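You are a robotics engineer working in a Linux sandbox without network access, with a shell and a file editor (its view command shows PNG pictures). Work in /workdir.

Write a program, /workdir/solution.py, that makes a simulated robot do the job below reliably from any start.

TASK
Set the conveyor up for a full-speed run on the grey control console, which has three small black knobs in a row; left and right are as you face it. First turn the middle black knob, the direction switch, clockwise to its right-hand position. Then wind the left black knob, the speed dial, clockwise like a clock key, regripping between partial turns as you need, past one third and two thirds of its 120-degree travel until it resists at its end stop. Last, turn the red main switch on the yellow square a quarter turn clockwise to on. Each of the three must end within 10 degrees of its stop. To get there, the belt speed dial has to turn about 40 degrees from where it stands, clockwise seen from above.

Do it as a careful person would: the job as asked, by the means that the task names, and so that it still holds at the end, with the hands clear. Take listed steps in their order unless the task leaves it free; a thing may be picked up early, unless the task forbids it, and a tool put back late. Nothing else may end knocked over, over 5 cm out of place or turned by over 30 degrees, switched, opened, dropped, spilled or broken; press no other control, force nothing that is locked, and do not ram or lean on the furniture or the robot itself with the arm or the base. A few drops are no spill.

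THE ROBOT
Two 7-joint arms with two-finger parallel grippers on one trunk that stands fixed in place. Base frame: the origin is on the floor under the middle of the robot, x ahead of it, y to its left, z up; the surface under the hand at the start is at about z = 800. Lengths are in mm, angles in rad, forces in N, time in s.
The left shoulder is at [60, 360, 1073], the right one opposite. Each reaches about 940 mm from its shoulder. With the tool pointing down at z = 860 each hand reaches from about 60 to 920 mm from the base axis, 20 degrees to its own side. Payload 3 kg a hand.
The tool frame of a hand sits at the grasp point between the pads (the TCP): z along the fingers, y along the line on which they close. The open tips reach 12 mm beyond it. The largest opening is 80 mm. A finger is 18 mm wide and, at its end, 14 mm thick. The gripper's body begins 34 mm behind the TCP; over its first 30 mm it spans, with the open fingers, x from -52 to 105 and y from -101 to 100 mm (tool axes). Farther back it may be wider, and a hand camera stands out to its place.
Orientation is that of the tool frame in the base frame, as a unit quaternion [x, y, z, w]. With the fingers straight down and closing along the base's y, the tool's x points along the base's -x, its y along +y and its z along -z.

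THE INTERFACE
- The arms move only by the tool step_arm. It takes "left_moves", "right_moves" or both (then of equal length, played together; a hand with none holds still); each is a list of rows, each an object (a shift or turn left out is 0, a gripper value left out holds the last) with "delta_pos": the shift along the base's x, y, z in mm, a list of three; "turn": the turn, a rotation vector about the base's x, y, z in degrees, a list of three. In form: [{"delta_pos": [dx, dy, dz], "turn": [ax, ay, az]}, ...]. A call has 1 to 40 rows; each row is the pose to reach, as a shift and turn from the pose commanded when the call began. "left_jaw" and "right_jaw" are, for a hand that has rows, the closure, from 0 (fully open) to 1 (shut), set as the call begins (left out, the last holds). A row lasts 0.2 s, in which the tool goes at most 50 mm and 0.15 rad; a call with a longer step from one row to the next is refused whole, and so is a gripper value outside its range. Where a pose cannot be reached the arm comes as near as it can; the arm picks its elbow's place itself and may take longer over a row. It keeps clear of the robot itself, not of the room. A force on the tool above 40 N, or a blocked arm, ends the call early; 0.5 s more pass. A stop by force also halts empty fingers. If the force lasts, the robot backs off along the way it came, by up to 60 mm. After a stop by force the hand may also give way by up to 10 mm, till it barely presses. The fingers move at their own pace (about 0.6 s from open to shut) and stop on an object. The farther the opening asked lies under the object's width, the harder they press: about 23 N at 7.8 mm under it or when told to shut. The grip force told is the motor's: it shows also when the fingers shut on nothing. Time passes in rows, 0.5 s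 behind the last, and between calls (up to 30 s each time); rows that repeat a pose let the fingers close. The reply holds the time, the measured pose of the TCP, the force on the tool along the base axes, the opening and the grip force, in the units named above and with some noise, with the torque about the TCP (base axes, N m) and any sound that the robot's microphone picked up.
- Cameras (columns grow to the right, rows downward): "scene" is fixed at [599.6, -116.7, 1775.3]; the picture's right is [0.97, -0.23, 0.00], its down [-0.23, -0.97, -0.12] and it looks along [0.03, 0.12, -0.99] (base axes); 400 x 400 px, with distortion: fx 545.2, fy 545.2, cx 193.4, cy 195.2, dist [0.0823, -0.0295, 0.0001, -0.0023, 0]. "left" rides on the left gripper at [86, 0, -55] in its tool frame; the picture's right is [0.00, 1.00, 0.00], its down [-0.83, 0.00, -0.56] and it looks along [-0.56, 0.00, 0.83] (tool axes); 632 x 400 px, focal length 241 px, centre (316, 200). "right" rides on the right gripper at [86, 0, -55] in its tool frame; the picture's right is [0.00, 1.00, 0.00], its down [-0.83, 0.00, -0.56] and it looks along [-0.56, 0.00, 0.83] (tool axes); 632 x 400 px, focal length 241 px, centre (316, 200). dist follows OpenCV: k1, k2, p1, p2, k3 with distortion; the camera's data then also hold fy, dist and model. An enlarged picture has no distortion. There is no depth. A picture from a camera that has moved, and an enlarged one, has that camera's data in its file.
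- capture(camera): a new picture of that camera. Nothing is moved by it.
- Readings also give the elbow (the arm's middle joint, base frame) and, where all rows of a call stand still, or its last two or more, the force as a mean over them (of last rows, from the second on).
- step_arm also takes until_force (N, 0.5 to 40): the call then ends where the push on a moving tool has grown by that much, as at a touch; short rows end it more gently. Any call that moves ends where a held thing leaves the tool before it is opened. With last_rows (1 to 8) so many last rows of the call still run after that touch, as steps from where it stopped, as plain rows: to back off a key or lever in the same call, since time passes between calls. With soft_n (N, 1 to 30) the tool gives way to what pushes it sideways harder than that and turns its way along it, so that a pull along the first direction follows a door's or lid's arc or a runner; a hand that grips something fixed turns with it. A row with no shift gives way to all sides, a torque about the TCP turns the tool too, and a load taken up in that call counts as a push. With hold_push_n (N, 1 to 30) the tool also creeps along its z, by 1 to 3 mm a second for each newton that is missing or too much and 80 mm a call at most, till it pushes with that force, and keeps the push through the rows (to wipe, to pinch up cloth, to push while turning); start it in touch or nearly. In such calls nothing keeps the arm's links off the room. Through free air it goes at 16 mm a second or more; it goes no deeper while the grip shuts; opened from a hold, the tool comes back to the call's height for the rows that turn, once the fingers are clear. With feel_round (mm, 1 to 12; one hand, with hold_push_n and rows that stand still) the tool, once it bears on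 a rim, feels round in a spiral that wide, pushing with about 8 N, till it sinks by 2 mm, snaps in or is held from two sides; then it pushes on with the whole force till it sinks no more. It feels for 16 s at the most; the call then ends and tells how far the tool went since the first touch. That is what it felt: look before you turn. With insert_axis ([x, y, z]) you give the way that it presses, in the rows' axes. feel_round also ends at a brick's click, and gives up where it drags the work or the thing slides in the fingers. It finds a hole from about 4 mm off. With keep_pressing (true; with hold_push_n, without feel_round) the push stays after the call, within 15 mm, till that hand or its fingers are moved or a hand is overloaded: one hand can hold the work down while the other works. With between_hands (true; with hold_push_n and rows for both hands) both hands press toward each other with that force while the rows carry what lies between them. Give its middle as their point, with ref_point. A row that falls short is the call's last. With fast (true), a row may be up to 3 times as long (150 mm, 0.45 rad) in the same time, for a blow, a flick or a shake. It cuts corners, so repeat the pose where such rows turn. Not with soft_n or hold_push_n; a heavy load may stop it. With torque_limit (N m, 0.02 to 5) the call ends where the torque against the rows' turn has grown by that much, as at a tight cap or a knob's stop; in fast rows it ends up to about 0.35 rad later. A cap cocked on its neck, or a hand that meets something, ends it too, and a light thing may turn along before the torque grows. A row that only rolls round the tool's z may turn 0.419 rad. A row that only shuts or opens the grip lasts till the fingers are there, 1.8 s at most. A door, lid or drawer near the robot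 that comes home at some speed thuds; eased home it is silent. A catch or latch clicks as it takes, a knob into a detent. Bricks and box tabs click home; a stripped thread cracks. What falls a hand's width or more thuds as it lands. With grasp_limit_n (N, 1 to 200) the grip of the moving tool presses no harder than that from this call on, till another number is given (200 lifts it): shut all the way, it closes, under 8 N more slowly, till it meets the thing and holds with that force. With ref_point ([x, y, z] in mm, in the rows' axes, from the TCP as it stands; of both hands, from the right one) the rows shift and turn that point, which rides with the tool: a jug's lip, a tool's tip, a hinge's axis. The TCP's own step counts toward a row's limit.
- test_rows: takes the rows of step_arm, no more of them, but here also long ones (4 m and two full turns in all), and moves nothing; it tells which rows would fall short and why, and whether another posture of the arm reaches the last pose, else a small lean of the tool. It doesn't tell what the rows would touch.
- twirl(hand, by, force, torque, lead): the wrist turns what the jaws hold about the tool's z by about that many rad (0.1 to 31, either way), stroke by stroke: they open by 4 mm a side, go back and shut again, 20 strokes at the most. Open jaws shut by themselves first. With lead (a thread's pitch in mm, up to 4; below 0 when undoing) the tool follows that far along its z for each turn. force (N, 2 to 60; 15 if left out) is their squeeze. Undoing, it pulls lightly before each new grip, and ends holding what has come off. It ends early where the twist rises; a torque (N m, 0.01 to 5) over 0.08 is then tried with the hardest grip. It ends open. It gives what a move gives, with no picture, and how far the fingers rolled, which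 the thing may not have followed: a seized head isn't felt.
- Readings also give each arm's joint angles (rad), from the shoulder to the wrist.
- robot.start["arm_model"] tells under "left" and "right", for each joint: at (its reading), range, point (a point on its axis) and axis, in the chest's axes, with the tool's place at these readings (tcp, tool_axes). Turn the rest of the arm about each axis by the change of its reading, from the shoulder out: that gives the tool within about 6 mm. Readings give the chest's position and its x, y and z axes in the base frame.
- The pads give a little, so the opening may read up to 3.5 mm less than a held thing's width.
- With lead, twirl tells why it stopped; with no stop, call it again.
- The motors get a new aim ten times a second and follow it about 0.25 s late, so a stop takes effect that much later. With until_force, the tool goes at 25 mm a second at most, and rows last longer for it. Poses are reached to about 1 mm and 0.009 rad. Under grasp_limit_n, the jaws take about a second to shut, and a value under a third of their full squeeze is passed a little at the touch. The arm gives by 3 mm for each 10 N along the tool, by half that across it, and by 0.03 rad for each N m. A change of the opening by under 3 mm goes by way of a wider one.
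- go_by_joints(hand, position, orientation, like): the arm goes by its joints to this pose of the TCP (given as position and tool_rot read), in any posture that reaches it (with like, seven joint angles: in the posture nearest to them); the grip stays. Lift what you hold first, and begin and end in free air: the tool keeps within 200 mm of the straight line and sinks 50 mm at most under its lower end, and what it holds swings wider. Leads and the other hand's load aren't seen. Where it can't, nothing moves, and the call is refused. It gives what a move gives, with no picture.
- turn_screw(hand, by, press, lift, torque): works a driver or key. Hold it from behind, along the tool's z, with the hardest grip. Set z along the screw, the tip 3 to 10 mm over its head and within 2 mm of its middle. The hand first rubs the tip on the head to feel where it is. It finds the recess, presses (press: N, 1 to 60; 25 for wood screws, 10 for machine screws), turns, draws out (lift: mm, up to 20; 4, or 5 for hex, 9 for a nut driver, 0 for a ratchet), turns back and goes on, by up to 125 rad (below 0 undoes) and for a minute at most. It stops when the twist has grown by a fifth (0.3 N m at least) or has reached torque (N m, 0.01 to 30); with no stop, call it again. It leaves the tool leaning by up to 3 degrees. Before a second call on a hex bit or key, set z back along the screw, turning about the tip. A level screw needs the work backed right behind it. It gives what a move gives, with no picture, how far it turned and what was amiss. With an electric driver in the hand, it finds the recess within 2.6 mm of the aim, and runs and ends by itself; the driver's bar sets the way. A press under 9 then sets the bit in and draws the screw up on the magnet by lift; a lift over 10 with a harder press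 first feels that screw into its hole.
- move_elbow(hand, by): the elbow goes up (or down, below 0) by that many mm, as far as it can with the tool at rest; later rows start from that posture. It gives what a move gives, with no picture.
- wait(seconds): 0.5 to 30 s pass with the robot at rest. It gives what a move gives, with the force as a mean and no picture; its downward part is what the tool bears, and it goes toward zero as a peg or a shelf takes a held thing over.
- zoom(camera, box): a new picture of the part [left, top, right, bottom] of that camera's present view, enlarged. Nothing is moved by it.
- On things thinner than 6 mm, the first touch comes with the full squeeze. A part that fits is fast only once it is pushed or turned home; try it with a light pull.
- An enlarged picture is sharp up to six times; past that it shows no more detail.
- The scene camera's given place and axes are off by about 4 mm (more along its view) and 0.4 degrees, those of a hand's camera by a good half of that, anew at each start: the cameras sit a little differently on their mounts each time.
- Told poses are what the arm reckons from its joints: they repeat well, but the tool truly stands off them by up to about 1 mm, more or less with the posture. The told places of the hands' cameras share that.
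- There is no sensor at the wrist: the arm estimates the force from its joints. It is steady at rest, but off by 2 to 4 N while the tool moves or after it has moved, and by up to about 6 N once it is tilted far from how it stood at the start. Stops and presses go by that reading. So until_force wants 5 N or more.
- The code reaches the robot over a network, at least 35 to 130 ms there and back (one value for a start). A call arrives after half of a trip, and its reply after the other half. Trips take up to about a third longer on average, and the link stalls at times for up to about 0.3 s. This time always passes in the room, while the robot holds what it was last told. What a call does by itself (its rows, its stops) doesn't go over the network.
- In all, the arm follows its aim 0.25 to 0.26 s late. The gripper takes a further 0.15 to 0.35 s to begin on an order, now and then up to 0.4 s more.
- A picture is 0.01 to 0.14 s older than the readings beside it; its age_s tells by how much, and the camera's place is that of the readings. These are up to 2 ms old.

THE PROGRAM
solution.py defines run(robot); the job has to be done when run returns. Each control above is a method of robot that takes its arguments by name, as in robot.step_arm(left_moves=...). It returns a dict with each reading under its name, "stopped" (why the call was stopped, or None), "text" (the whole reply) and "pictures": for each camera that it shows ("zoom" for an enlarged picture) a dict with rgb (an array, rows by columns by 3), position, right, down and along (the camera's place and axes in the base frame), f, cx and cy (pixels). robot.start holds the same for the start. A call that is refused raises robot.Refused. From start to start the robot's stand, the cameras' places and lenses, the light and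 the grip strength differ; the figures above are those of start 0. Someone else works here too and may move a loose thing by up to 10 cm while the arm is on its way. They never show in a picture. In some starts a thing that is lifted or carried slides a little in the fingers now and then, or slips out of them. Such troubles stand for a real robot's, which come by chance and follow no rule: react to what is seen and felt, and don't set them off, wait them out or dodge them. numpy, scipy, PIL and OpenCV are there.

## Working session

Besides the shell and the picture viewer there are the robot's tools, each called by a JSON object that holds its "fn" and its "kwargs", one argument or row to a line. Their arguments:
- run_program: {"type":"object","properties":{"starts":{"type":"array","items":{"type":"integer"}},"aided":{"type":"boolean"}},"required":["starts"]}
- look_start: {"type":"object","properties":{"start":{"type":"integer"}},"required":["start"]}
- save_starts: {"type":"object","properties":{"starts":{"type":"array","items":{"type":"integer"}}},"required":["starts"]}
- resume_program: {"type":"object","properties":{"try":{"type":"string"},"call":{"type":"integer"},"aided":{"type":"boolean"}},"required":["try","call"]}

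Start 0 reads:
time_s: 0.0
left_position: [546.7, 244.0, 1069.2]
left_tool_rot: [0.0, 1.0, 0.0, 0.001]
left_wrist_force: [0.0, 0.0, 0.0]
left_moment: [0.0, 0.0, 0.0]
left_grip_width: 80.0
left_grip_force: 0.1
left_joint angles: [0.115, -0.138, 0.113, 2.234, 0.019, 1.044, 0.22]
left_elbow: [95.9, 346.0, 1396.8]
right_position: [467.3, -261.8, 1143.1]
right_tool_rot: [-0.001, 1.0, 0.0, 0.001]
right_wrist_force: [0.0, 0.0, 0.0]
right_moment: [0.0, 0.0, 0.0]
right_grip_width: 80.0
right_grip_force: 0.1
right_joint angles: [0.101, -0.443, 0.117, 2.334, 0.052, 1.246, 0.188]
right_elbow: [-1.9, -356.8, 1394.0]
chest position: [0.1, 0.0, 1072.9]
chest axes: [[1.0, 0.0, 0.0], [0.0, 1.0, 0.0], [0.0, 0.0, 1.0]]
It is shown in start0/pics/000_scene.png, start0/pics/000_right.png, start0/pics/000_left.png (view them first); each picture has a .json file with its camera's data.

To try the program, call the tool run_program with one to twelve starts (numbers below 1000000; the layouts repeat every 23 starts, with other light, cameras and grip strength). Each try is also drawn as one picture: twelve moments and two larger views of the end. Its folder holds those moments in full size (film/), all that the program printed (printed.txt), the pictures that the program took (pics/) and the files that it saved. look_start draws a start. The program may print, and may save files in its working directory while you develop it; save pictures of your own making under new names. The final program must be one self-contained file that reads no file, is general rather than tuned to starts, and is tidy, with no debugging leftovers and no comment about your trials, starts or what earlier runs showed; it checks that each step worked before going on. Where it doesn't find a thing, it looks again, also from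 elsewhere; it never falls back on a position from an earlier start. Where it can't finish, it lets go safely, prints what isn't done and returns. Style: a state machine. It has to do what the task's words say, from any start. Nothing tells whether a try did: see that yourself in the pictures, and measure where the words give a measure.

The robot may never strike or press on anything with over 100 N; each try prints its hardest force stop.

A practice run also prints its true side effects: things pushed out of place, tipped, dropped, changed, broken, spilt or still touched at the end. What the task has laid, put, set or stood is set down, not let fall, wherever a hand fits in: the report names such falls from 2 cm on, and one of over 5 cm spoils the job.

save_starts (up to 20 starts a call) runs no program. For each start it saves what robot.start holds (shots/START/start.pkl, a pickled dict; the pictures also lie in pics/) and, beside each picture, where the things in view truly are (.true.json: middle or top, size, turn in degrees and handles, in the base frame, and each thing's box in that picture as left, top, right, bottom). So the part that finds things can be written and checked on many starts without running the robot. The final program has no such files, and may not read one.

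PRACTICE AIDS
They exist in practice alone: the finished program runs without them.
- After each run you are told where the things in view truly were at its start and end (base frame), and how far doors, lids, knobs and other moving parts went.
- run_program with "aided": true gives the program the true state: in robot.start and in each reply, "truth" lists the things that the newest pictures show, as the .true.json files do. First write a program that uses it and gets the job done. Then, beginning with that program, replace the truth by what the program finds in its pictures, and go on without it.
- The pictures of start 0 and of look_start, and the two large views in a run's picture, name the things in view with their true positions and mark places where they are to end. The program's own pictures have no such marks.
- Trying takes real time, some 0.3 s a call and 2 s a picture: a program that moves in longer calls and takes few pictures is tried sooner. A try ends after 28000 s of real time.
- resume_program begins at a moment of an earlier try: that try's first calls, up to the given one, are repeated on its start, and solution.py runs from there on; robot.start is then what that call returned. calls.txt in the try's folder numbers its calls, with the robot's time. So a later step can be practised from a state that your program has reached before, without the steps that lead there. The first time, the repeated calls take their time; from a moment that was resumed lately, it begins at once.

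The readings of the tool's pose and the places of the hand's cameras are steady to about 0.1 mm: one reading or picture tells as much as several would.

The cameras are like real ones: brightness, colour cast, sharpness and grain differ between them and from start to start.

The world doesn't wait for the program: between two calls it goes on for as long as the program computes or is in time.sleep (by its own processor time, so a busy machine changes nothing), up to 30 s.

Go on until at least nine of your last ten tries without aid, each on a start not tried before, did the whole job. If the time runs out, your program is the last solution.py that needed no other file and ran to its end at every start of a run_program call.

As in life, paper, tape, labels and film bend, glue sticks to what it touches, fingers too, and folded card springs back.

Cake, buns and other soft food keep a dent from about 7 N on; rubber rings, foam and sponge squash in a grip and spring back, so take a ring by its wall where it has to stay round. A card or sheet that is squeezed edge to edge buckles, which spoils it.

```bash
cd /workdir; ls -laR . | head -50; cat start0/pics/*.json; nproc; python3 -V
```

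```text
.:
total 16
drwxr-xr-x  4 agent agent 4096 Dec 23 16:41 .
drwxr-xr-x 22 root  root  4096 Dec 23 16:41 ..
drwxr-xr-x  2 agent agent 4096 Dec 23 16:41 pics
drwxr-xr-x  3 agent agent 4096 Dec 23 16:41 start0

./pics:
total 8
drwxr-xr-x 2 agent agent 4096 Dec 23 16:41 .
drwxr-xr-x 4 agent agent 4096 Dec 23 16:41 ..

./start0:
total 12
drwxr-xr-x 3 agent agent 4096 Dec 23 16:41 .
drwxr-xr-x 4 agent agent 4096 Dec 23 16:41 ..
drwxr-xr-x 2 agent agent 4096 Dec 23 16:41 pics

./start0/pics:
total 876
drwxr-xr-x 2 agent agent   4096 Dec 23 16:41 .
drwxr-xr-x 3 agent agent   4096 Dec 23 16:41 ..
-rw-r--r-- 1 agent agent    194 Jan  1  1970 000_left.json
-rw-r--r-- 1 agent agent 293234 Jan  1  1970 000_left.png
-rw-r--r-- 1 agent agent    194 Jan  1  1970 000_right.json
-rw-r--r-- 1 agent agent 319345 Jan  1  1970 000_right.png
-rw-r--r-- 1 agent agent    275 Jan  1  1970 000_scene.json
-rw-r--r-- 1 agent agent 260482 Jan  1  1970 000_scene.png
{"position": [461.0, 245.2, 1124.0], "right": [-0.0005, 1.0, -0.0003], "down": [0.8266, 0.0006, 0.5628], "along": [0.5628, 0.0001, -0.8266], "f": 240.7, "cx": 316.0, "cy": 200.0, "age_s": 0.024}{"position": [381.8, -261.4, 1197.1], "right": [-0.0019, 1.0, 0.0008], "down": [0.8263, 0.0011, 0.5632], "along": [0.5632, 0.0017, -0.8263], "f": 240.7, "cx": 316.0, "cy": 200.0, "age_s": 0.035}{"position": [599.6, -116.7, 1775.3], "right": [0.9734, -0.2292, 0.0], "down": [-0.2275, -0.9661, -0.1223], "along": [0.028, 0.1191, -0.9925], "f": 545.2, "cx": 193.4, "cy": 195.2, "fy": 545.2, "dist": [0.0823, -0.0295, 0.0001, -0.0023, 0], "model": "radial", "age_s": 0.042}2
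Python 3.13.15
```

View /workdir/start0/pics/000_scene.png

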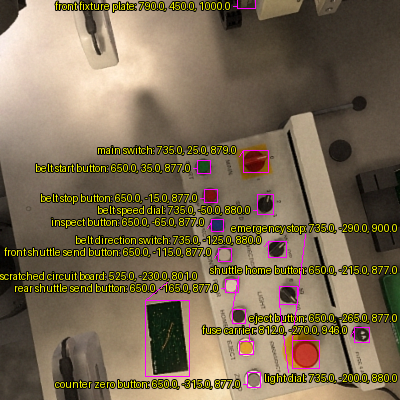

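View /workdir/start0/pics/000_left.png

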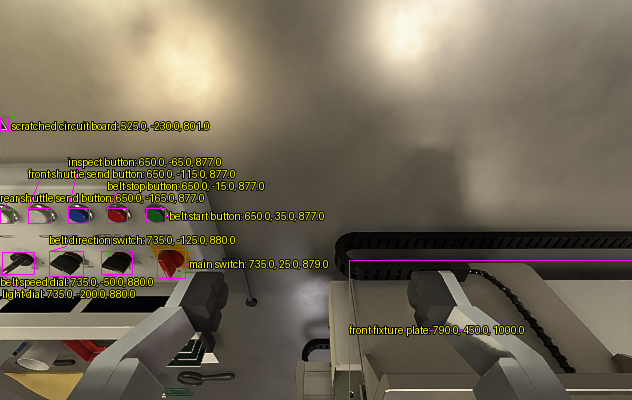

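View /workdir/start0/pics/000_right.png

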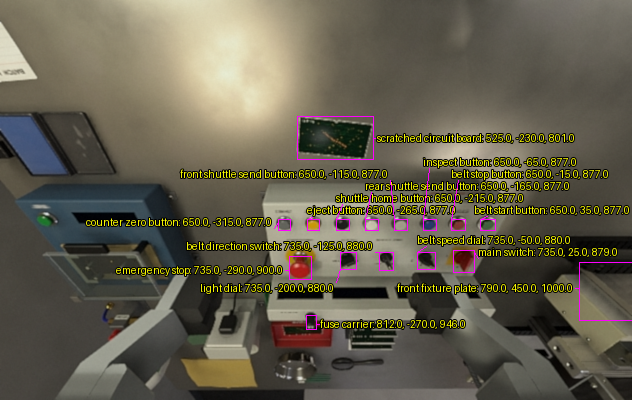

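{"fn": "save_starts", "kwargs": {
  "starts": [0,1,2,3,4,5,6,7,8,9,10,11]
}}

```text
shots/0: start.pkl, pics/000_scene.true.json, pics/000_right.true.json, pics/000_left.true.json
shots/1: start.pkl, pics/000_scene.true.json, pics/000_right.true.json, pics/000_left.true.json
shots/2: start.pkl, pics/000_scene.true.json, pics/000_right.true.json, pics/000_left.true.json
shots/3: start.pkl, pics/000_scene.true.json, pics/000_right.true.json, pics/000_left.true.json
shots/4: start.pkl, pics/000_scene.true.json, pics/000_right.true.json, pics/000_left.true.json
shots/5: start.pkl, pics/000_scene.true.json, pics/000_right.true.json, pics/000_left.true.json
shots/6: start.pkl, pics/000_scene.true.json, pics/000_right.true.json, pics/000_left.true.json
shots/7: start.pkl, pics/000_scene.true.json, pics/000_right.true.json, pics/000_left.true.json
shots/8: start.pkl, pics/000_scene.true.json, pics/000_right.true.json, pics/000_left.true.json
shots/9: start.pkl, pics/000_scene.true.json, pics/000_right.true.json, pics/000_left.true.json
shots/10: start.pkl, pics/000_scene.true.json, pics/000_right.true.json, pics/000_left.true.json
shots/11: start.pkl, pics/000_scene.true.json, pics/000_right.true.json, pics/000_left.true.json
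```

```bash
cd /workdir; ls shots/0/pics; cat shots/0/pics/000_right.true.json; python3 -c "
import pickle
s=pickle.load(open('shots/0/start.pkl','rb'))
for k,v in s.items():
    if k=='pictures':
        for c,p in v.items(): print(c,{a:(b if a!='rgb' else b.shape) for a,b in p.items()})
    else: print(k,repr(v))
"
```

```text
000_left.json
000_left.png
000_left.true.json
000_right.json
000_right.png
000_right.true.json
000_scene.json
000_scene.png
000_scene.true.json
{"time_s": 0.0, "things": [{"name": "belt direction switch", "centre": [735.0, -125.0, 880.0], "handles": [[735.0, -125.0, 886.0]], "moves": "turns", "axis": [0.0, 0.0, -1.0], "pivot": [735.0, -125.0, 870.0], "now": -30.0, "shut_open": [-30.0, 30.0], "box": [379, 252, 393, 270]}, {"name": "belt speed dial", "centre": [735.0, -50.0, 880.0], "handles": [[735.0, -50.0, 886.0]], "moves": "turns", "axis": [0.0, 0.0, -1.0], "pivot": [735.0, -50.0, 870.0], "now": -60.0, "shut_open": [-60.0, 60.0], "box": [417, 252, 435, 269]}, {"name": "main switch", "centre": [735.0, 25.0, 879.0], "handles": [[735.0, 25.0, 886.0]], "moves": "turns", "axis": [0.0, 0.0, -1.0], "pivot": [735.0, 25.0, 870.0], "now": 0.0, "shut_open": [0.0, 90.0], "box": [453, 250, 474, 272]}, {"name": "belt start button", "centre": [650.0, 35.0, 877.0], "handles": [[650.0, 35.0, 881.0]], "moves": "slides", "axis": [0.0, 0.0, -1.0], "now": -0.0, "shut_open": [0.0, 3.0], "box": [480, 219, 495, 230]}, {"name": "eject button", "centre": [650.0, -265.0, 877.0], "handles": [[650.0, -265.0, 881.0]], "moves": "slides", "axis": [0.0, 0.0, -1.0], "now": -0.0, "shut_open": [0.0, 3.0], "box": [307, 219, 319, 230]}, {"name": "front fixture plate", "centre": [790.0, 450.0, 1000.0], "moves": "slides", "axis": [0.0, 1.0, 0.0], "now": 0.0, "shut_open": [0.0, 932.0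], "box": [579, 262, 632, 320]}, {"name": "shuttle home button", "centre": [650.0, -215.0, 877.0], "handles": [[650.0, -215.0, 881.0]], "moves": "slides", "axis": [0.0, 0.0, -1.0], "now": -0.0, "shut_open": [0.0, 3.0], "box": [336, 219, 349, 230]}, {"name": "counter zero button", "centre": [650.0, -315.0, 877.0], "handles": [[650.0, -315.0, 881.0]], "moves": "slides", "axis": [0.0, 0.0, -1.0], "now": -0.0, "shut_open": [0.0, 3.0], "box": [278, 219, 290, 230]}, {"name": "rear shuttle send button", "centre": [650.0, -165.0, 877.0], "handles": [[650.0, -165.0, 881.0]], "moves": "slides", "axis": [0.0, 0.0, -1.0], "now": -0.0, "shut_open": [0.0, 3.0], "box": [365, 219, 378, 230]}, {"name": "belt stop button", "centre": [650.0, -15.0, 877.0], "handles": [[650.0, -15.0, 881.0]], "moves": "slides", "axis": [0.0, 0.0, -1.0], "now": -0.0, "shut_open": [0.0, 3.0], "box": [451, 219, 465, 230]}, {"name": "scratched circuit board", "centre": [525.0, -230.0, 801.0], "size": [120.0, 62.0, 2.0], "yaw": -96.0, "tilt": 0, "foot_top_z": [800.0, 802.0], "box": [297, 116, 373, 159]}, {"name": "front shuttle send button", "centre": [650.0, -115.0, 877.0], "handles": [[650.0, -115.0, 881.0]], "moves": "slides", "axis": [0.0, 0.0, -1.0], "now": -0.0, "shut_open": [0.0, 3.0], "box": [394, 219, 407, 230]}, {"name": "emergency stop", "centre": [735.0, -290.0, 900.0], "handles": [[735.0, -290.0, 904.0]], "moves": "slides", "axis": [0.0, 0.0, -1.0], "now": 0.0, "shut_open": [0.0, 8.0], "box": [289, 256, 311, 279]}, {"name": "inspect button", "centre": [650.0, -65.0, 877.0], "handles": [[650.0, -65.0, 881.0]], "moves": "slides", "axis": [0.0, 0.0, -1.0], "now": -0.0, "shut_open": [0.0, 3.0], "box": [423, 219, 436, 230]}, {"name": "light dial", "centre": [735.0, -200.0, 880.0], "handles": [[735.0, -200.0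, 886.0]], "moves": "turns", "axis": [0.0, 0.0, -1.0], "pivot": [735.0, -200.0, 870.0], "now": 60.0, "shut_open": [-60.0, 60.0], "box": [340, 252, 356, 269]}, {"name": "fuse carrier", "centre": [812.0, -270.0, 946.0], "size": [18.0, 18.0, 42.0], "yaw": -90.0, "tilt": 0, "foot_top_z": [925.0, 967.0], "box": [306, 315, 316, 329]}]}stopped None
text 'time_s: 0.0\nleft_position: [546.7, 244.0, 1069.2]\nleft_tool_rot: [0.0, 1.0, 0.0, 0.001]\nleft_wrist_force: [0.0, 0.0, 0.0]\nleft_moment: [0.0, 0.0, 0.0]\nleft_grip_width: 80.0\nleft_grip_force: 0.1\nleft_joint angles: [0.115, -0.138, 0.113, 2.234, 0.019, 1.044, 0.22]\nleft_elbow: [95.9, 346.0, 1396.8]\nright_position: [467.3, -261.8, 1143.1]\nright_tool_rot: [-0.001, 1.0, 0.0, 0.001]\nright_wrist_force: [0.0, 0.0, 0.0]\nright_moment: [0.0, 0.0, 0.0]\nright_grip_width: 80.0\nright_grip_force: 0.1\nright_joint angles: [0.101, -0.443, 0.117, 2.334, 0.052, 1.246, 0.188]\nright_elbow: [-1.9, -356.8, 1394.0]\nchest position: [0.1, 0.0, 1072.9]\nchest axes: [[1.0, 0.0, 0.0], [0.0, 1.0, 0.0], [0.0, 0.0, 1.0]]'
time_s 0.0
left_position [546.7, 244.0, 1069.2]
left_tool_rot [0.0, 1.0, 0.0, 0.001]
left_wrist_force [0.0, 0.0, 0.0]
left_moment [0.0, 0.0, 0.0]
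left_grip_width 80.0
left_grip_force 0.1
left_joint angles [0.115, -0.138, 0.113, 2.234, 0.019, 1.044, 0.22]
left_elbow [95.9, 346.0, 1396.8]
right_position [467.3, -261.8, 1143.1]
right_tool_rot [-0.001, 1.0, 0.0, 0.001]
right_wrist_force [0.0, 0.0, 0.0]
right_moment [0.0, 0.0, 0.0]
right_grip_width 80.0
right_grip_force 0.1
right_joint angles [0.101, -0.443, 0.117, 2.334, 0.052, 1.246, 0.188]
right_elbow [-1.9, -356.8, 1394.0]
chest position [0.1, 0.0, 1072.9]
chest axes [[1.0, 0.0, 0.0], [0.0, 1.0, 0.0], [0.0, 0.0, 1.0]]
scene {'position': array([ 599.6, -116.7, 1775.3]), 'right': array([ 0.9734, -0.2292,  0.    ]), 'down': array([-0.2275, -0.9661, -0.1223]), 'along': array([ 0.028 ,  0.1191, -0.9925]), 'f': 545.2, 'cx': 193.4, 'cy': 195.2, 'fy': 545.2, 'dist': array([ 0.0823, -0.0295,  0.0001, -0.0023,  0.    ]), 'model': 'radial', 'age_s': 0.042, 'rgb': (400, 400, 3)}
right {'position': array([ 381.8, -261.4, 1197.1]), 'right': array([-1.9e-03,  1.0e+00,  8.0e-04]), 'down': array([0.8263, 0.0011, 0.5632]), 'along': array([ 0.5632,  0.0017, -0.8263]), 'f': 240.7, 'cx': 316.0, 'cy': 200.0, 'age_s': 0.035, 'rgb': (400, 632, 3)}
left {'position': array([ 461. ,  245.2, 1124. ]), 'right': array([-5.e-04,  1.e+00, -3.e-04]), 'down': array([8.266e-01, 6.000e-04, 5.628e-01]), 'along': array([ 5.628e-01,  1.000e-04, -8.266e-01]), 'f': 240.7, 'cx': 316.0, 'cy': 200.0, 'age_s': 0.024, 'rgb': (400, 632, 3)}
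arm_model {'left': {'at': [0.11606, -0.1384, 0.11397, 2.23367, 0.01885, 1.04441, 0.21904], 'range': [[-2.86234, 2.86234], [-1.72788, 1.72788], [-2.86234, 2.86234], [0.10472, 3.03687], [-2.86234, 2.86234], [-0.57596, 3.12414], [-3.64774, 2.07694]], 'point': [[60.0, 360.0, 0.0], [60.0, 360.0, 0.0], [16.7, 365.0, 313.0], [96.2, 346.3, 324.3], [460.5, 263.4, 203.1], [460.5, 263.4, 203.1], [546.5, 244.2, 96.2]], 'axis': [[0.0, 0.0, -1.0], [0.1157, 0.9933, 0.0], [0.137, -0.016, -0.9904], [0.2268, 0.9738, 0.0157], [-0.8444, 0.1886, 0.5015], [0.2177, 0.976, -0.0006], [-0.0009, 0.0008, 1.0]], 'slides': [False, False, False, False, False, False, False], 'tcp': [546.6, 244.1, -3.8], 'tool_axes': [[-1.0, 0.0003, -0.0009], [0.0003, 1.0, -0.0008], [0.0009, -0.0008, -1.0]]}, 'right': {'at': [0.10123, -0.44244, 0.11711, 2.33403, 0.05271, 1.24651, 0.18919], 'range': [[-2.86234, 2.86234], [-1.72788, 1.72788], [-2.86234, 2.86234], [0.10472, 3.03687], [-2.86234, 2.86234], [-0.57596, 3.12414], [-3.64774, 2.07694]], 'point': [[60.0, -360.0, 0.0], [60.0, -360.0, 0.0], [-74.6, -373.7, 285.6], [-1.9, -356.6, 320.6], [380.5, -278.5, 276.9], [380.5, -278.5, 276.9], [467.0, -261.8, 170.0]], 'axis': [[0.0, 0.0, 1.0], [-0.1011, 0.9949, 0.0], [-0.426, -0.0433, 0.9037], [-0.2054, 0.9774, -0.05], [0.9312, 0.1794, -0.3174], [-0.1892, 0.9819, -0.0001], [0.0014, 0.0002, -1.0]], 'slides': [False, False, False, False, False, False, False], 'tcp': [467.2, -261.8, 70.0], 'tool_axes': [[-1.0, -0.0012, -0.0014], [-0.0012, 1.0, 0.0002], [0.0014, 0.0002, -1.0]]}}
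```

{"fn": "save_starts", "kwargs": {
  "starts": [12,13,14,15,16,17,18,19,20,21,22]
}}

```text
shots/12: start.pkl, pics/000_scene.true.json, pics/000_right.true.json, pics/000_left.true.json
shots/13: start.pkl, pics/000_scene.true.json, pics/000_right.true.json, pics/000_left.true.json
shots/14: start.pkl, pics/000_scene.true.json, pics/000_right.true.json, pics/000_left.true.json
shots/15: start.pkl, pics/000_scene.true.json, pics/000_right.true.json, pics/000_left.true.json
shots/16: start.pkl, pics/000_scene.true.json, pics/000_right.true.json, pics/000_left.true.json
shots/17: start.pkl, pics/000_scene.true.json, pics/000_right.true.json, pics/000_left.true.json
shots/18: start.pkl, pics/000_scene.true.json, pics/000_right.true.json, pics/000_left.true.json
shots/19: start.pkl, pics/000_scene.true.json, pics/000_right.true.json, pics/000_left.true.json
shots/20: start.pkl, pics/000_scene.true.json, pics/000_right.true.json, pics/000_left.true.json
shots/21: start.pkl, pics/000_scene.true.json, pics/000_right.true.json, pics/000_left.true.json
shots/22: start.pkl, pics/000_scene.true.json, pics/000_right.true.json, pics/000_left.true.json
```

```bash
cd /workdir; cat > summ.py <<'E'
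import pickle,json,glob,sys,os
for s in sorted(int(x) for x in os.listdir('shots')):
    st=pickle.load(open(f'shots/{s}/start.pkl','rb'))
    T={}
    for f in glob.glob(f'shots/{s}/pics/*.true.json'):
        for t in json.load(open(f))['things']: T[t['name']]=t
    print(s, st['left_position'], st['right_position'], st['left_tool_rot'], st['pictures']['scene']['position'], st['chest position'])
    for n in ['main switch','belt speed dial','belt direction switch','light dial','emergency stop']:
        t=T.get(n)
        print('    ',n, t and (t['centre'],t['now'],t['axis']))
E
python3 summ.py
```

```text
0 [546.7, 244.0, 1069.2] [467.3, -261.8, 1143.1] [0.0, 1.0, 0.0, 0.001] [ 599.6 -116.7 1775.3] [0.1, 0.0, 1072.9]
     main switch ([735.0, 25.0, 879.0], 0.0, [0.0, 0.0, -1.0])
     belt speed dial ([735.0, -50.0, 880.0], -60.0, [0.0, 0.0, -1.0])
     belt direction switch ([735.0, -125.0, 880.0], -30.0, [0.0, 0.0, -1.0])
     light dial ([735.0, -200.0, 880.0], 60.0, [0.0, 0.0, -1.0])
     emergency stop ([735.0, -290.0, 900.0], 0.0, [0.0, 0.0, -1.0])
1 [508.4, 123.6, 1091.9] [526.0, -253.5, 1132.7] [0.001, 1.0, 0.0, 0.0] [ 782.5  -40.  1655.2] [-0.0, -0.1, 1073.0]
     main switch ([685.0, 25.0, 879.0], 0.0, [0.0, 0.0, -1.0])
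     belt speed dial ([685.0, -50.0, 880.0], -60.0, [0.0, 0.0, -1.0])
     belt direction switch ([685.0, -125.0, 880.0], -30.0, [0.0, 0.0, -1.0])
     light dial ([685.0, -200.0, 880.0], 60.0, [0.0, 0.0, -1.0])
     emergency stop ([685.0, -290.0, 900.0], 0.0, [0.0, 0.0, -1.0])
2 [567.3, 219.9, 1158.4] [496.0, -253.6, 1084.9] [0.001, 1.0, 0.0, 0.0] [ 584.7   72.9 1739.4] [0.0, 0.0, 1072.9]
     main switch ([685.0, 75.0, 879.0], 0.0, [0.0, 0.0, -1.0])
     belt speed dial ([685.0, 0.0, 880.0], -60.0, [0.0, 0.0, -1.0])
     belt direction switch ([685.0, -75.0, 880.0], -30.0, [0.0, 0.0, -1.0])
     light dial ([685.0, -150.0, 880.0], 60.0, [0.0, 0.0, -1.0])
     emergency stop ([685.0, -240.0, 900.0], 0.0, [0.0, 0.0, -1.0])
3 [543.2, 172.0, 1088.7] [607.1, -241.3, 1087.8] [0.0, 1.0, 0.0, 0.0] [ 829.6 -148.6 1653. ] [0.1, 0.2, 1072.9]
     main switch ([735.0, 25.0, 879.0], 0.0, [0.0, 0.0, -1.0])
     belt speed dial ([735.0, -50.0, 880.0], -60.0, [0.0, 0.0, -1.0])
     belt direction switch ([735.0, -125.0, 880.0], -30.0, [0.0, 0.0, -1.0])
     light dial ([735.0, -200.0, 880.0], 60.0, [0.0, 0.0, -1.0])
     emergency stop ([735.0, -290.0, 900.0], 0.0, [0.0, 0.0, -1.0])
4 [652.1, 204.3, 1109.6] [609.1, -312.8, 1125.6] [0.0, 1.0, 0.001, 0.0] [ 729.3  125.4 1717.4] [-0.0, -0.1, 1073.0]
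     main switch ([685.0, 25.0, 879.0], 0.0, [0.0, 0.0, -1.0])
     belt speed dial ([685.0, -50.0, 880.0], -60.0, [0.0, 0.0, -1.0])
     belt direction switch ([685.0, -125.0, 880.0], -30.0, [0.0, 0.0, -1.0])
     light dial ([685.0, -200.0, 880.0], 60.0, [0.0, 0.0, -1.0])
     emergency stop ([685.0, -290.0, 900.0], 0.0, [0.0, 0.0, -1.0])
5 [491.5, 169.0, 1124.0] [520.9, -282.7, 1101.6] [0.0, 1.0, 0.0, 0.0] [ 493.2  -53.7 1725.9] [-0.0, -0.2, 1073.0]
     main switch ([685.0, 75.0, 879.0], 0.0, [0.0, 0.0, -1.0])
     belt speed dial ([685.0, 0.0, 880.0], -60.0, [0.0, 0.0, -1.0])
     belt direction switch ([685.0, -75.0, 880.0], -30.0, [0.0, 0.0, -1.0])
     light dial ([685.0, -150.0, 880.0], 60.0, [0.0, 0.0, -1.0])
     emergency stop ([685.0, -240.0, 900.0], 0.0, [0.0, 0.0, -1.0])
6 [602.8, 217.5, 1120.4] [485.3, -272.3, 1079.9] [0.0, 1.0, 0.0, 0.0] [ 743.8  -66.4 1740.2] [0.0, 0.1, 1072.8]
     main switch ([735.0, 25.0, 879.0], 0.0, [0.0, 0.0, -1.0])
     belt speed dial ([735.0, -50.0, 880.0], -60.0, [0.0, 0.0, -1.0])
     belt direction switch ([735.0, -125.0, 880.0], -30.0, [0.0, 0.0, -1.0])
     light dial ([735.0, -200.0, 880.0], 60.0, [0.0, 0.0, -1.0])
     emergency stop ([735.0, -290.0, 900.0], 0.0, [0.0, 0.0, -1.0])
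7 [614.0, 262.4, 1071.1] [584.7, -277.1, 1074.6] [0.0, 1.0, 0.0, 0.0] [ 599.2 -107.2 1744.7] [0.1, 0.2, 1073.1]
     main switch ([685.0, 25.0, 879.0], 0.0, [0.0, 0.0, -1.0])
     belt speed dial ([685.0, -50.0, 880.0], -60.0, [0.0, 0.0, -1.0])
     belt direction switch ([685.0, -125.0, 880.0], -30.0, [0.0, 0.0, -1.0])
     light dial ([685.0, -200.0, 880.0], 60.0, [0.0, 0.0, -1.0])
     emergency stop ([685.0, -290.0, 900.0], 0.0, [0.0, 0.0, -1.0])
8 [570.1, 191.2, 1140.7] [554.6, -196.5, 1062.3] [0.001, 1.0, 0.0, 0.0] [ 385.    92.5 1669.6] [-0.1, 0.2, 1073.1]
     main switch ([685.0, 75.0, 879.0], 0.0, [0.0, 0.0, -1.0])
     belt speed dial ([685.0, 0.0, 880.0], -60.0, [0.0, 0.0, -1.0])
     belt direction switch ([685.0, -75.0, 880.0], -30.0, [0.0, 0.0, -1.0])
     light dial ([685.0, -150.0, 880.0], 60.0, [0.0, 0.0, -1.0])
     emergency stop ([685.0, -240.0, 900.0], 0.0, [0.0, 0.0, -1.0])
9 [638.4, 256.1, 1087.5] [565.2, -326.1, 1133.8] [0.0, 1.0, 0.0, 0.0] [ 701.1  -59.3 1781.6] [0.0, 0.0, 1073.2]
     main switch ([735.0, 25.0, 879.0], 0.0, [0.0, 0.0, -1.0])
     belt speed dial ([735.0, -50.0, 880.0], -60.0, [0.0, 0.0, -1.0])
     belt direction switch ([735.0, -125.0, 880.0], -30.0, [0.0, 0.0, -1.0])
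     light dial ([735.0, -200.0, 880.0], 60.0, [0.0, 0.0, -1.0])
     emergency stop ([735.0, -290.0, 900.0], 0.0, [0.0, 0.0, -1.0])
10 [508.4, 161.8, 1068.8] [558.6, -320.5, 1057.7] [0.0, 1.0, 0.0, 0.0] [ 618.7   36.1 1712. ] [0.0, -0.3, 1072.9]
     main switch ([685.0, 25.0, 879.0], 0.0, [0.0, 0.0, -1.0])
     belt speed dial ([685.0, -50.0, 880.0], -60.0, [0.0, 0.0, -1.0])
     belt direction switch ([685.0, -125.0, 880.0], -30.0, [0.0, 0.0, -1.0])
     light dial ([685.0, -200.0, 880.0], 60.0, [0.0, 0.0, -1.0])
     emergency stop ([685.0, -290.0, 900.0], 0.0, [0.0, 0.0, -1.0])
11 [561.7, 288.7, 1069.3] [468.5, -237.4, 1088.7] [0.0, 1.0, 0.0, 0.0] [ 776.1   21.5 1726.7] [0.1, 0.2, 1072.9]
     main switch ([685.0, 75.0, 879.0], 0.0, [0.0, 0.0, -1.0])
     belt speed dial ([685.0, 0.0, 880.0], -60.0, [0.0, 0.0, -1.0])
     belt direction switch ([685.0, -75.0, 880.0], -30.0, [0.0, 0.0, -1.0])
     light dial ([685.0, -150.0, 880.0], 60.0, [0.0, 0.0, -1.0])
     emergency stop ([685.0, -240.0, 900.0], 0.0, [0.0, 0.0, -1.0])
12 [490.6, 167.3, 1085.4] [433.4, -277.0, 1115.2] [0.001, 1.0, 0.0, 0.0] [ 665.4  -43.3 1736.3] [-0.2, -0.1, 1073.0]
     main switch ([685.0, 25.0, 879.0], 0.0, [0.0, 0.0, -1.0])
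     belt speed dial ([685.0, -50.0, 880.0], -60.0, [0.0, 0.0, -1.0])
     belt direction switch ([685.0, -125.0, 880.0], -30.0, [0.0, 0.0, -1.0])
     light dial ([685.0, -200.0, 880.0], 60.0, [0.0, 0.0, -1.0])
     emergency stop ([685.0, -290.0, 900.0], 0.0, [0.0, 0.0, -1.0])
13 [456.8, 238.3, 1066.1] [543.8, -201.6, 1100.7] [0.001, 1.0, -0.001, 0.001] [ 696.3   12.2 1706.4] [0.1, -0.0, 1072.9]
     main switch ([685.0, 75.0, 879.0], 0.0, [0.0, 0.0, -1.0])
     belt speed dial ([685.0, 0.0, 880.0], -60.0, [0.0, 0.0, -1.0])
     belt direction switch ([685.0, -75.0, 880.0], -30.0, [0.0, 0.0, -1.0])
     light dial ([685.0, -150.0, 880.0], 60.0, [0.0, 0.0, -1.0])
     emergency stop ([685.0, -240.0, 900.0], 0.0, [0.0, 0.0, -1.0])
14 [613.4, 262.6, 1103.5] [467.1, -264.2, 1147.8] [0.0, 1.0, 0.0, 0.0] [ 299.5 -110.8 1723.5] [-0.1, 0.0, 1072.9]
     main switch ([685.0, 25.0, 879.0], 0.0, [0.0, 0.0, -1.0])
     belt speed dial ([685.0, -50.0, 880.0], -60.0, [0.0, 0.0, -1.0])
     belt direction switch ([685.0, -125.0, 880.0], -30.0, [0.0, 0.0, -1.0])
     light dial ([685.0, -200.0, 880.0], 60.0, [0.0, 0.0, -1.0])
     emergency stop ([685.0, -290.0, 900.0], 0.0, [0.0, 0.0, -1.0])
15 [620.3, 226.3, 1118.2] [537.4, -196.1, 1069.7] [0.001, 1.0, 0.0, 0.0] [ 288.5   59.4 1655.1] [0.1, -0.2, 1073.2]
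     main switch ([685.0, 75.0, 879.0], 0.0, [0.0, 0.0, -1.0])
     belt speed dial ([685.0, 0.0, 880.0], -60.0, [0.0, 0.0, -1.0])
     belt direction switch ([685.0, -75.0, 880.0], -30.0, [0.0, 0.0, -1.0])
     light dial ([685.0, -150.0, 880.0], 60.0, [0.0, 0.0, -1.0])
     emergency stop ([685.0, -240.0, 900.0], 0.0, [0.0, 0.0, -1.0])
16 [482.9, 219.2, 1060.0] [506.9, -222.5, 1140.3] [0.0, 1.0, 0.0, 0.0] [ 650.5    9.7 1722.3] [-0.1, 0.1, 1073.0]
     main switch ([685.0, 25.0, 879.0], 0.0, [0.0, 0.0, -1.0])
     belt speed dial ([685.0, -50.0, 880.0], -60.0, [0.0, 0.0, -1.0])
     belt direction switch ([685.0, -125.0, 880.0], -30.0, [0.0, 0.0, -1.0])
     light dial ([685.0, -200.0, 880.0], 60.0, [0.0, 0.0, -1.0])
     emergency stop ([685.0, -290.0, 900.0], 0.0, [0.0, 0.0, -1.0])
17 [614.3, 260.7, 1089.8] [574.1, -192.0, 1098.1] [0.0, 1.0, 0.0, -0.001] [ 310.4   32.2 1668.9] [0.1, -0.0, 1073.0]
     main switch ([685.0, 75.0, 879.0], 0.0, [0.0, 0.0, -1.0])
     belt speed dial ([685.0, 0.0, 880.0], -60.0, [0.0, 0.0, -1.0])
     belt direction switch ([685.0, -75.0, 880.0], -30.0, [0.0, 0.0, -1.0])
     light dial ([685.0, -150.0, 880.0], 60.0, [0.0, 0.0, -1.0])
     emergency stop ([685.0, -240.0, 900.0], 0.0, [0.0, 0.0, -1.0])
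18 [650.8, 253.4, 1071.5] [496.1, -255.6, 1108.2] [0.0, 1.0, 0.0, 0.001] [ 799.1  -28.3 1707.9] [-0.1, -0.2, 1073.0]
     main switch ([685.0, 25.0, 879.0], 0.0, [0.0, 0.0, -1.0])
     belt speed dial ([685.0, -50.0, 880.0], -60.0, [0.0, 0.0, -1.0])
     belt direction switch ([685.0, -125.0, 880.0], -30.0, [0.0, 0.0, -1.0])
     light dial ([685.0, -200.0, 880.0], 60.0, [0.0, 0.0, -1.0])
     emergency stop ([685.0, -290.0, 900.0], 0.0, [0.0, 0.0, -1.0])
19 [472.5, 215.0, 1141.0] [596.0, -251.1, 1108.4] [0.0, 1.0, 0.0, 0.0] [ 741.3 -199.2 1701.1] [0.0, 0.1, 1073.2]
     main switch ([685.0, 75.0, 879.0], 0.0, [0.0, 0.0, -1.0])
     belt speed dial ([685.0, 0.0, 880.0], -60.0, [0.0, 0.0, -1.0])
     belt direction switch ([685.0, -75.0, 880.0], -30.0, [0.0, 0.0, -1.0])
     light dial ([685.0, -150.0, 880.0], 60.0, [0.0, 0.0, -1.0])
     emergency stop ([685.0, -240.0, 900.0], 0.0, [0.0, 0.0, -1.0])
20 [581.8, 309.3, 1066.5] [527.3, -229.0, 1150.9] [0.0, 1.0, 0.0, -0.001] [ 582.   -29.2 1768.9] [0.1, -0.3, 1072.9]
     main switch ([685.0, 75.0, 879.0], 0.0, [0.0, 0.0, -1.0])
     belt speed dial ([685.0, 0.0, 880.0], -60.0, [0.0, 0.0, -1.0])
     belt direction switch ([685.0, -75.0, 880.0], -30.0, [0.0, 0.0, -1.0])
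     light dial ([685.0, -150.0, 880.0], 60.0, [0.0, 0.0, -1.0])
     emergency stop ([685.0, -240.0, 900.0], 0.0, [0.0, 0.0, -1.0])
21 [548.2, 272.1, 1145.5] [521.9, -276.8, 1121.9] [0.0, 1.0, 0.0, 0.0] [ 730.4  -60.5 1751.5] [-0.1, 0.1, 1072.9]
     main switch ([685.0, 75.0, 879.0], 0.0, [0.0, 0.0, -1.0])
     belt speed dial ([685.0, 0.0, 880.0], -60.0, [0.0, 0.0, -1.0])
     belt direction switch ([685.0, -75.0, 880.0], -30.0, [0.0, 0.0, -1.0])
     light dial ([685.0, -150.0, 880.0], 60.0, [0.0, 0.0, -1.0])
     emergency stop ([685.0, -240.0, 900.0], 0.0, [0.0, 0.0, -1.0])
22 [610.0, 231.2, 1094.2] [527.5, -285.4, 1057.8] [0.0, 1.0, 0.001, -0.001] [ 575.  -315.3 1685.4] [0.0, -0.1, 1073.0]
     main switch ([685.0, 75.0, 879.0], 0.0, [0.0, 0.0, -1.0])
     belt speed dial ([685.0, 0.0, 880.0], -60.0, [0.0, 0.0, -1.0])
     belt direction switch ([685.0, -75.0, 880.0], -30.0, [0.0, 0.0, -1.0])
     light dial ([685.0, -150.0, 880.0], 60.0, [0.0, 0.0, -1.0])
     emergency stop ([685.0, -240.0, 900.0], 0.0, [0.0, 0.0, -1.0])
```

```bash
cd /workdir; python3 -c "
import pickle,numpy as np
from PIL import Image
ims=[]
for s in range(12):
    st=pickle.load(open(f'shots/{s}/start.pkl','rb'))
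    ims.append(st['pictures']['scene']['rgb'])
Image.fromarray(np.vstack([np.hstack(ims[i*4:i*4+4]) for i in range(3)])).save('pics/scenes.png')
ims=[]
for s in range(6):
    st=pickle.load(open(f'shots/{s}/start.pkl','rb'))
    ims.append(st['pictures']['right']['rgb'])
Image.fromarray(np.vstack([np.hstack(ims[i*2:i*2+2]) for i in range(3)])).save('pics/rights.png')
for s in range(23):
    st=pickle.load(open(f'shots/{s}/start.pkl','rb'))
    print(s,[(c,p['rgb'].shape,p['f'],p['cx'],p['cy'],p.get('dist')) for c,p in st['pictures'].items()])
"
```

```text
0 [('scene', (400, 400, 3), 545.2, 193.4, 195.2, array([ 0.0823, -0.0295,  0.0001, -0.0023,  0.    ])), ('right', (400, 632, 3), 240.7, 316.0, 200.0, None), ('left', (400, 632, 3), 240.7, 316.0, 200.0, None)]
1 [('scene', (400, 400, 3), 507.0, 193.4, 195.2, array([ 0.0823, -0.0295,  0.0001, -0.0023,  0.    ])), ('right', (400, 632, 3), 240.7, 316.0, 200.0, None), ('left', (400, 632, 3), 240.7, 316.0, 200.0, None)]
2 [('scene', (400, 400, 3), 545.2, 193.4, 195.2, array([ 0.0823, -0.0295,  0.0001, -0.0023,  0.    ])), ('right', (400, 632, 3), 240.7, 316.0, 200.0, None), ('left', (400, 632, 3), 240.7, 316.0, 200.0, None)]
3 [('scene', (400, 400, 3), 545.2, 193.4, 195.2, array([ 0.0823, -0.0295,  0.0001, -0.0023,  0.    ])), ('right', (400, 632, 3), 240.7, 316.0, 200.0, None), ('left', (400, 632, 3), 240.7, 316.0, 200.0, None)]
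4 [('scene', (400, 400, 3), 545.2, 193.4, 195.2, array([ 0.0823, -0.0295,  0.0001, -0.0023,  0.    ])), ('right', (400, 632, 3), 240.7, 316.0, 200.0, None), ('left', (400, 632, 3), 240.7, 316.0, 200.0, None)]
5 [('scene', (400, 400, 3), 545.2, 193.4, 195.2, array([ 0.0823, -0.0295,  0.0001, -0.0023,  0.    ])), ('right', (400, 632, 3), 240.7, 316.0, 200.0, None), ('left', (400, 632, 3), 240.7, 316.0, 200.0, None)]
6 [('scene', (400, 400, 3), 545.2, 193.4, 195.2, array([ 0.0823, -0.0295,  0.0001, -0.0023,  0.    ])), ('right', (400, 632, 3), 240.7, 316.0, 200.0, None), ('left', (400, 632, 3), 240.7, 316.0, 200.0, None)]
7 [('scene', (400, 400, 3), 545.2, 193.4, 195.2, array([ 0.0823, -0.0295,  0.0001, -0.0023,  0.    ])), ('right', (400, 632, 3), 240.7, 316.0, 200.0, None), ('left', (400, 632, 3), 240.7, 316.0, 200.0, None)]
8 [('scene', (400, 400, 3), 545.2, 193.4, 195.2, array([ 0.0823, -0.0295,  0.0001, -0.0023,  0.    ])), ('right', (400, 632, 3), 240.7, 316.0, 200.0, None), ('left', (400, 632, 3), 240.7, 316.0, 200.0, None)]
9 [('scene', (400, 400, 3), 545.2, 193.4, 195.2, array([ 0.0823, -0.0295,  0.0001, -0.0023,  0.    ])), ('right', (400, 632, 3), 240.7, 316.0, 200.0, None), ('left', (400, 632, 3), 240.7, 316.0, 200.0, None)]
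10 [('scene', (400, 400, 3), 545.2, 193.4, 195.2, array([ 0.0823, -0.0295,  0.0001, -0.0023,  0.    ])), ('right', (400, 632, 3), 240.7, 316.0, 200.0, None), ('left', (400, 632, 3), 240.7, 316.0, 200.0, None)]
11 [('scene', (400, 400, 3), 545.2, 193.4, 195.2, array([ 0.0823, -0.0295,  0.0001, -0.0023,  0.    ])), ('right', (400, 632, 3), 240.7, 316.0, 200.0, None), ('left', (400, 632, 3), 240.7, 316.0, 200.0, None)]
12 [('scene', (400, 400, 3), 545.2, 193.4, 195.2, array([ 0.0823, -0.0295,  0.0001, -0.0023,  0.    ])), ('right', (400, 632, 3), 240.7, 316.0, 200.0, None), ('left', (400, 632, 3), 240.7, 316.0, 200.0, None)]
13 [('scene', (400, 400, 3), 545.2, 193.4, 195.2, array([ 0.0823, -0.0295,  0.0001, -0.0023,  0.    ])), ('right', (400, 632, 3), 240.7, 316.0, 200.0, None), ('left', (400, 632, 3), 240.7, 316.0, 200.0, None)]
14 [('scene', (400, 400, 3), 545.2, 193.4, 195.2, array([ 0.0823, -0.0295,  0.0001, -0.0023,  0.    ])), ('right', (400, 632, 3), 240.7, 316.0, 200.0, None), ('left', (400, 632, 3), 240.7, 316.0, 200.0, None)]
15 [('scene', (400, 400, 3), 545.2, 193.4, 195.2, array([ 0.0823, -0.0295,  0.0001, -0.0023,  0.    ])), ('right', (400, 632, 3), 240.7, 316.0, 200.0, None), ('left', (400, 632, 3), 240.7, 316.0, 200.0, None)]
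16 [('scene', (400, 400, 3), 545.2, 193.4, 195.2, array([ 0.0823, -0.0295,  0.0001, -0.0023,  0.    ])), ('right', (400, 632, 3), 240.7, 316.0, 200.0, None), ('left', (400, 632, 3), 240.7, 316.0, 200.0, None)]
17 [('scene', (400, 400, 3), 545.2, 193.4, 195.2, array([ 0.0823, -0.0295,  0.0001, -0.0023,  0.    ])), ('right', (400, 632, 3), 240.7, 316.0, 200.0, None), ('left', (400, 632, 3), 240.7, 316.0, 200.0, None)]
18 [('scene', (400, 400, 3), 545.2, 193.4, 195.2, array([ 0.0823, -0.0295,  0.0001, -0.0023,  0.    ])), ('right', (400, 632, 3), 240.7, 316.0, 200.0, None), ('left', (400, 632, 3), 240.7, 316.0, 200.0, None)]
19 [('scene', (400, 400, 3), 545.2, 193.4, 195.2, array([ 0.0823, -0.0295,  0.0001, -0.0023,  0.    ])), ('right', (400, 632, 3), 240.7, 316.0, 200.0, None), ('left', (400, 632, 3), 240.7, 316.0, 200.0, None)]
20 [('scene', (400, 400, 3), 545.2, 193.4, 195.2, array([ 0.0823, -0.0295,  0.0001, -0.0023,  0.    ])), ('right', (400, 632, 3), 240.7, 316.0, 200.0, None), ('left', (400, 632, 3), 240.7, 316.0, 200.0, None)]
21 [('scene', (400, 400, 3), 545.2, 193.4, 195.2, array([ 0.0823, -0.0295,  0.0001, -0.0023,  0.    ])), ('right', (400, 632, 3), 240.7, 316.0, 200.0, None), ('left', (400, 632, 3), 240.7, 316.0, 200.0, None)]
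22 [('scene', (400, 400, 3), 545.2, 193.4, 195.2, array([ 0.0823, -0.0295,  0.0001, -0.0023,  0.    ])), ('right', (400, 632, 3), 240.7, 316.0, 200.0, None), ('left', (400, 632, 3), 240.7, 316.0, 200.0, None)]
```

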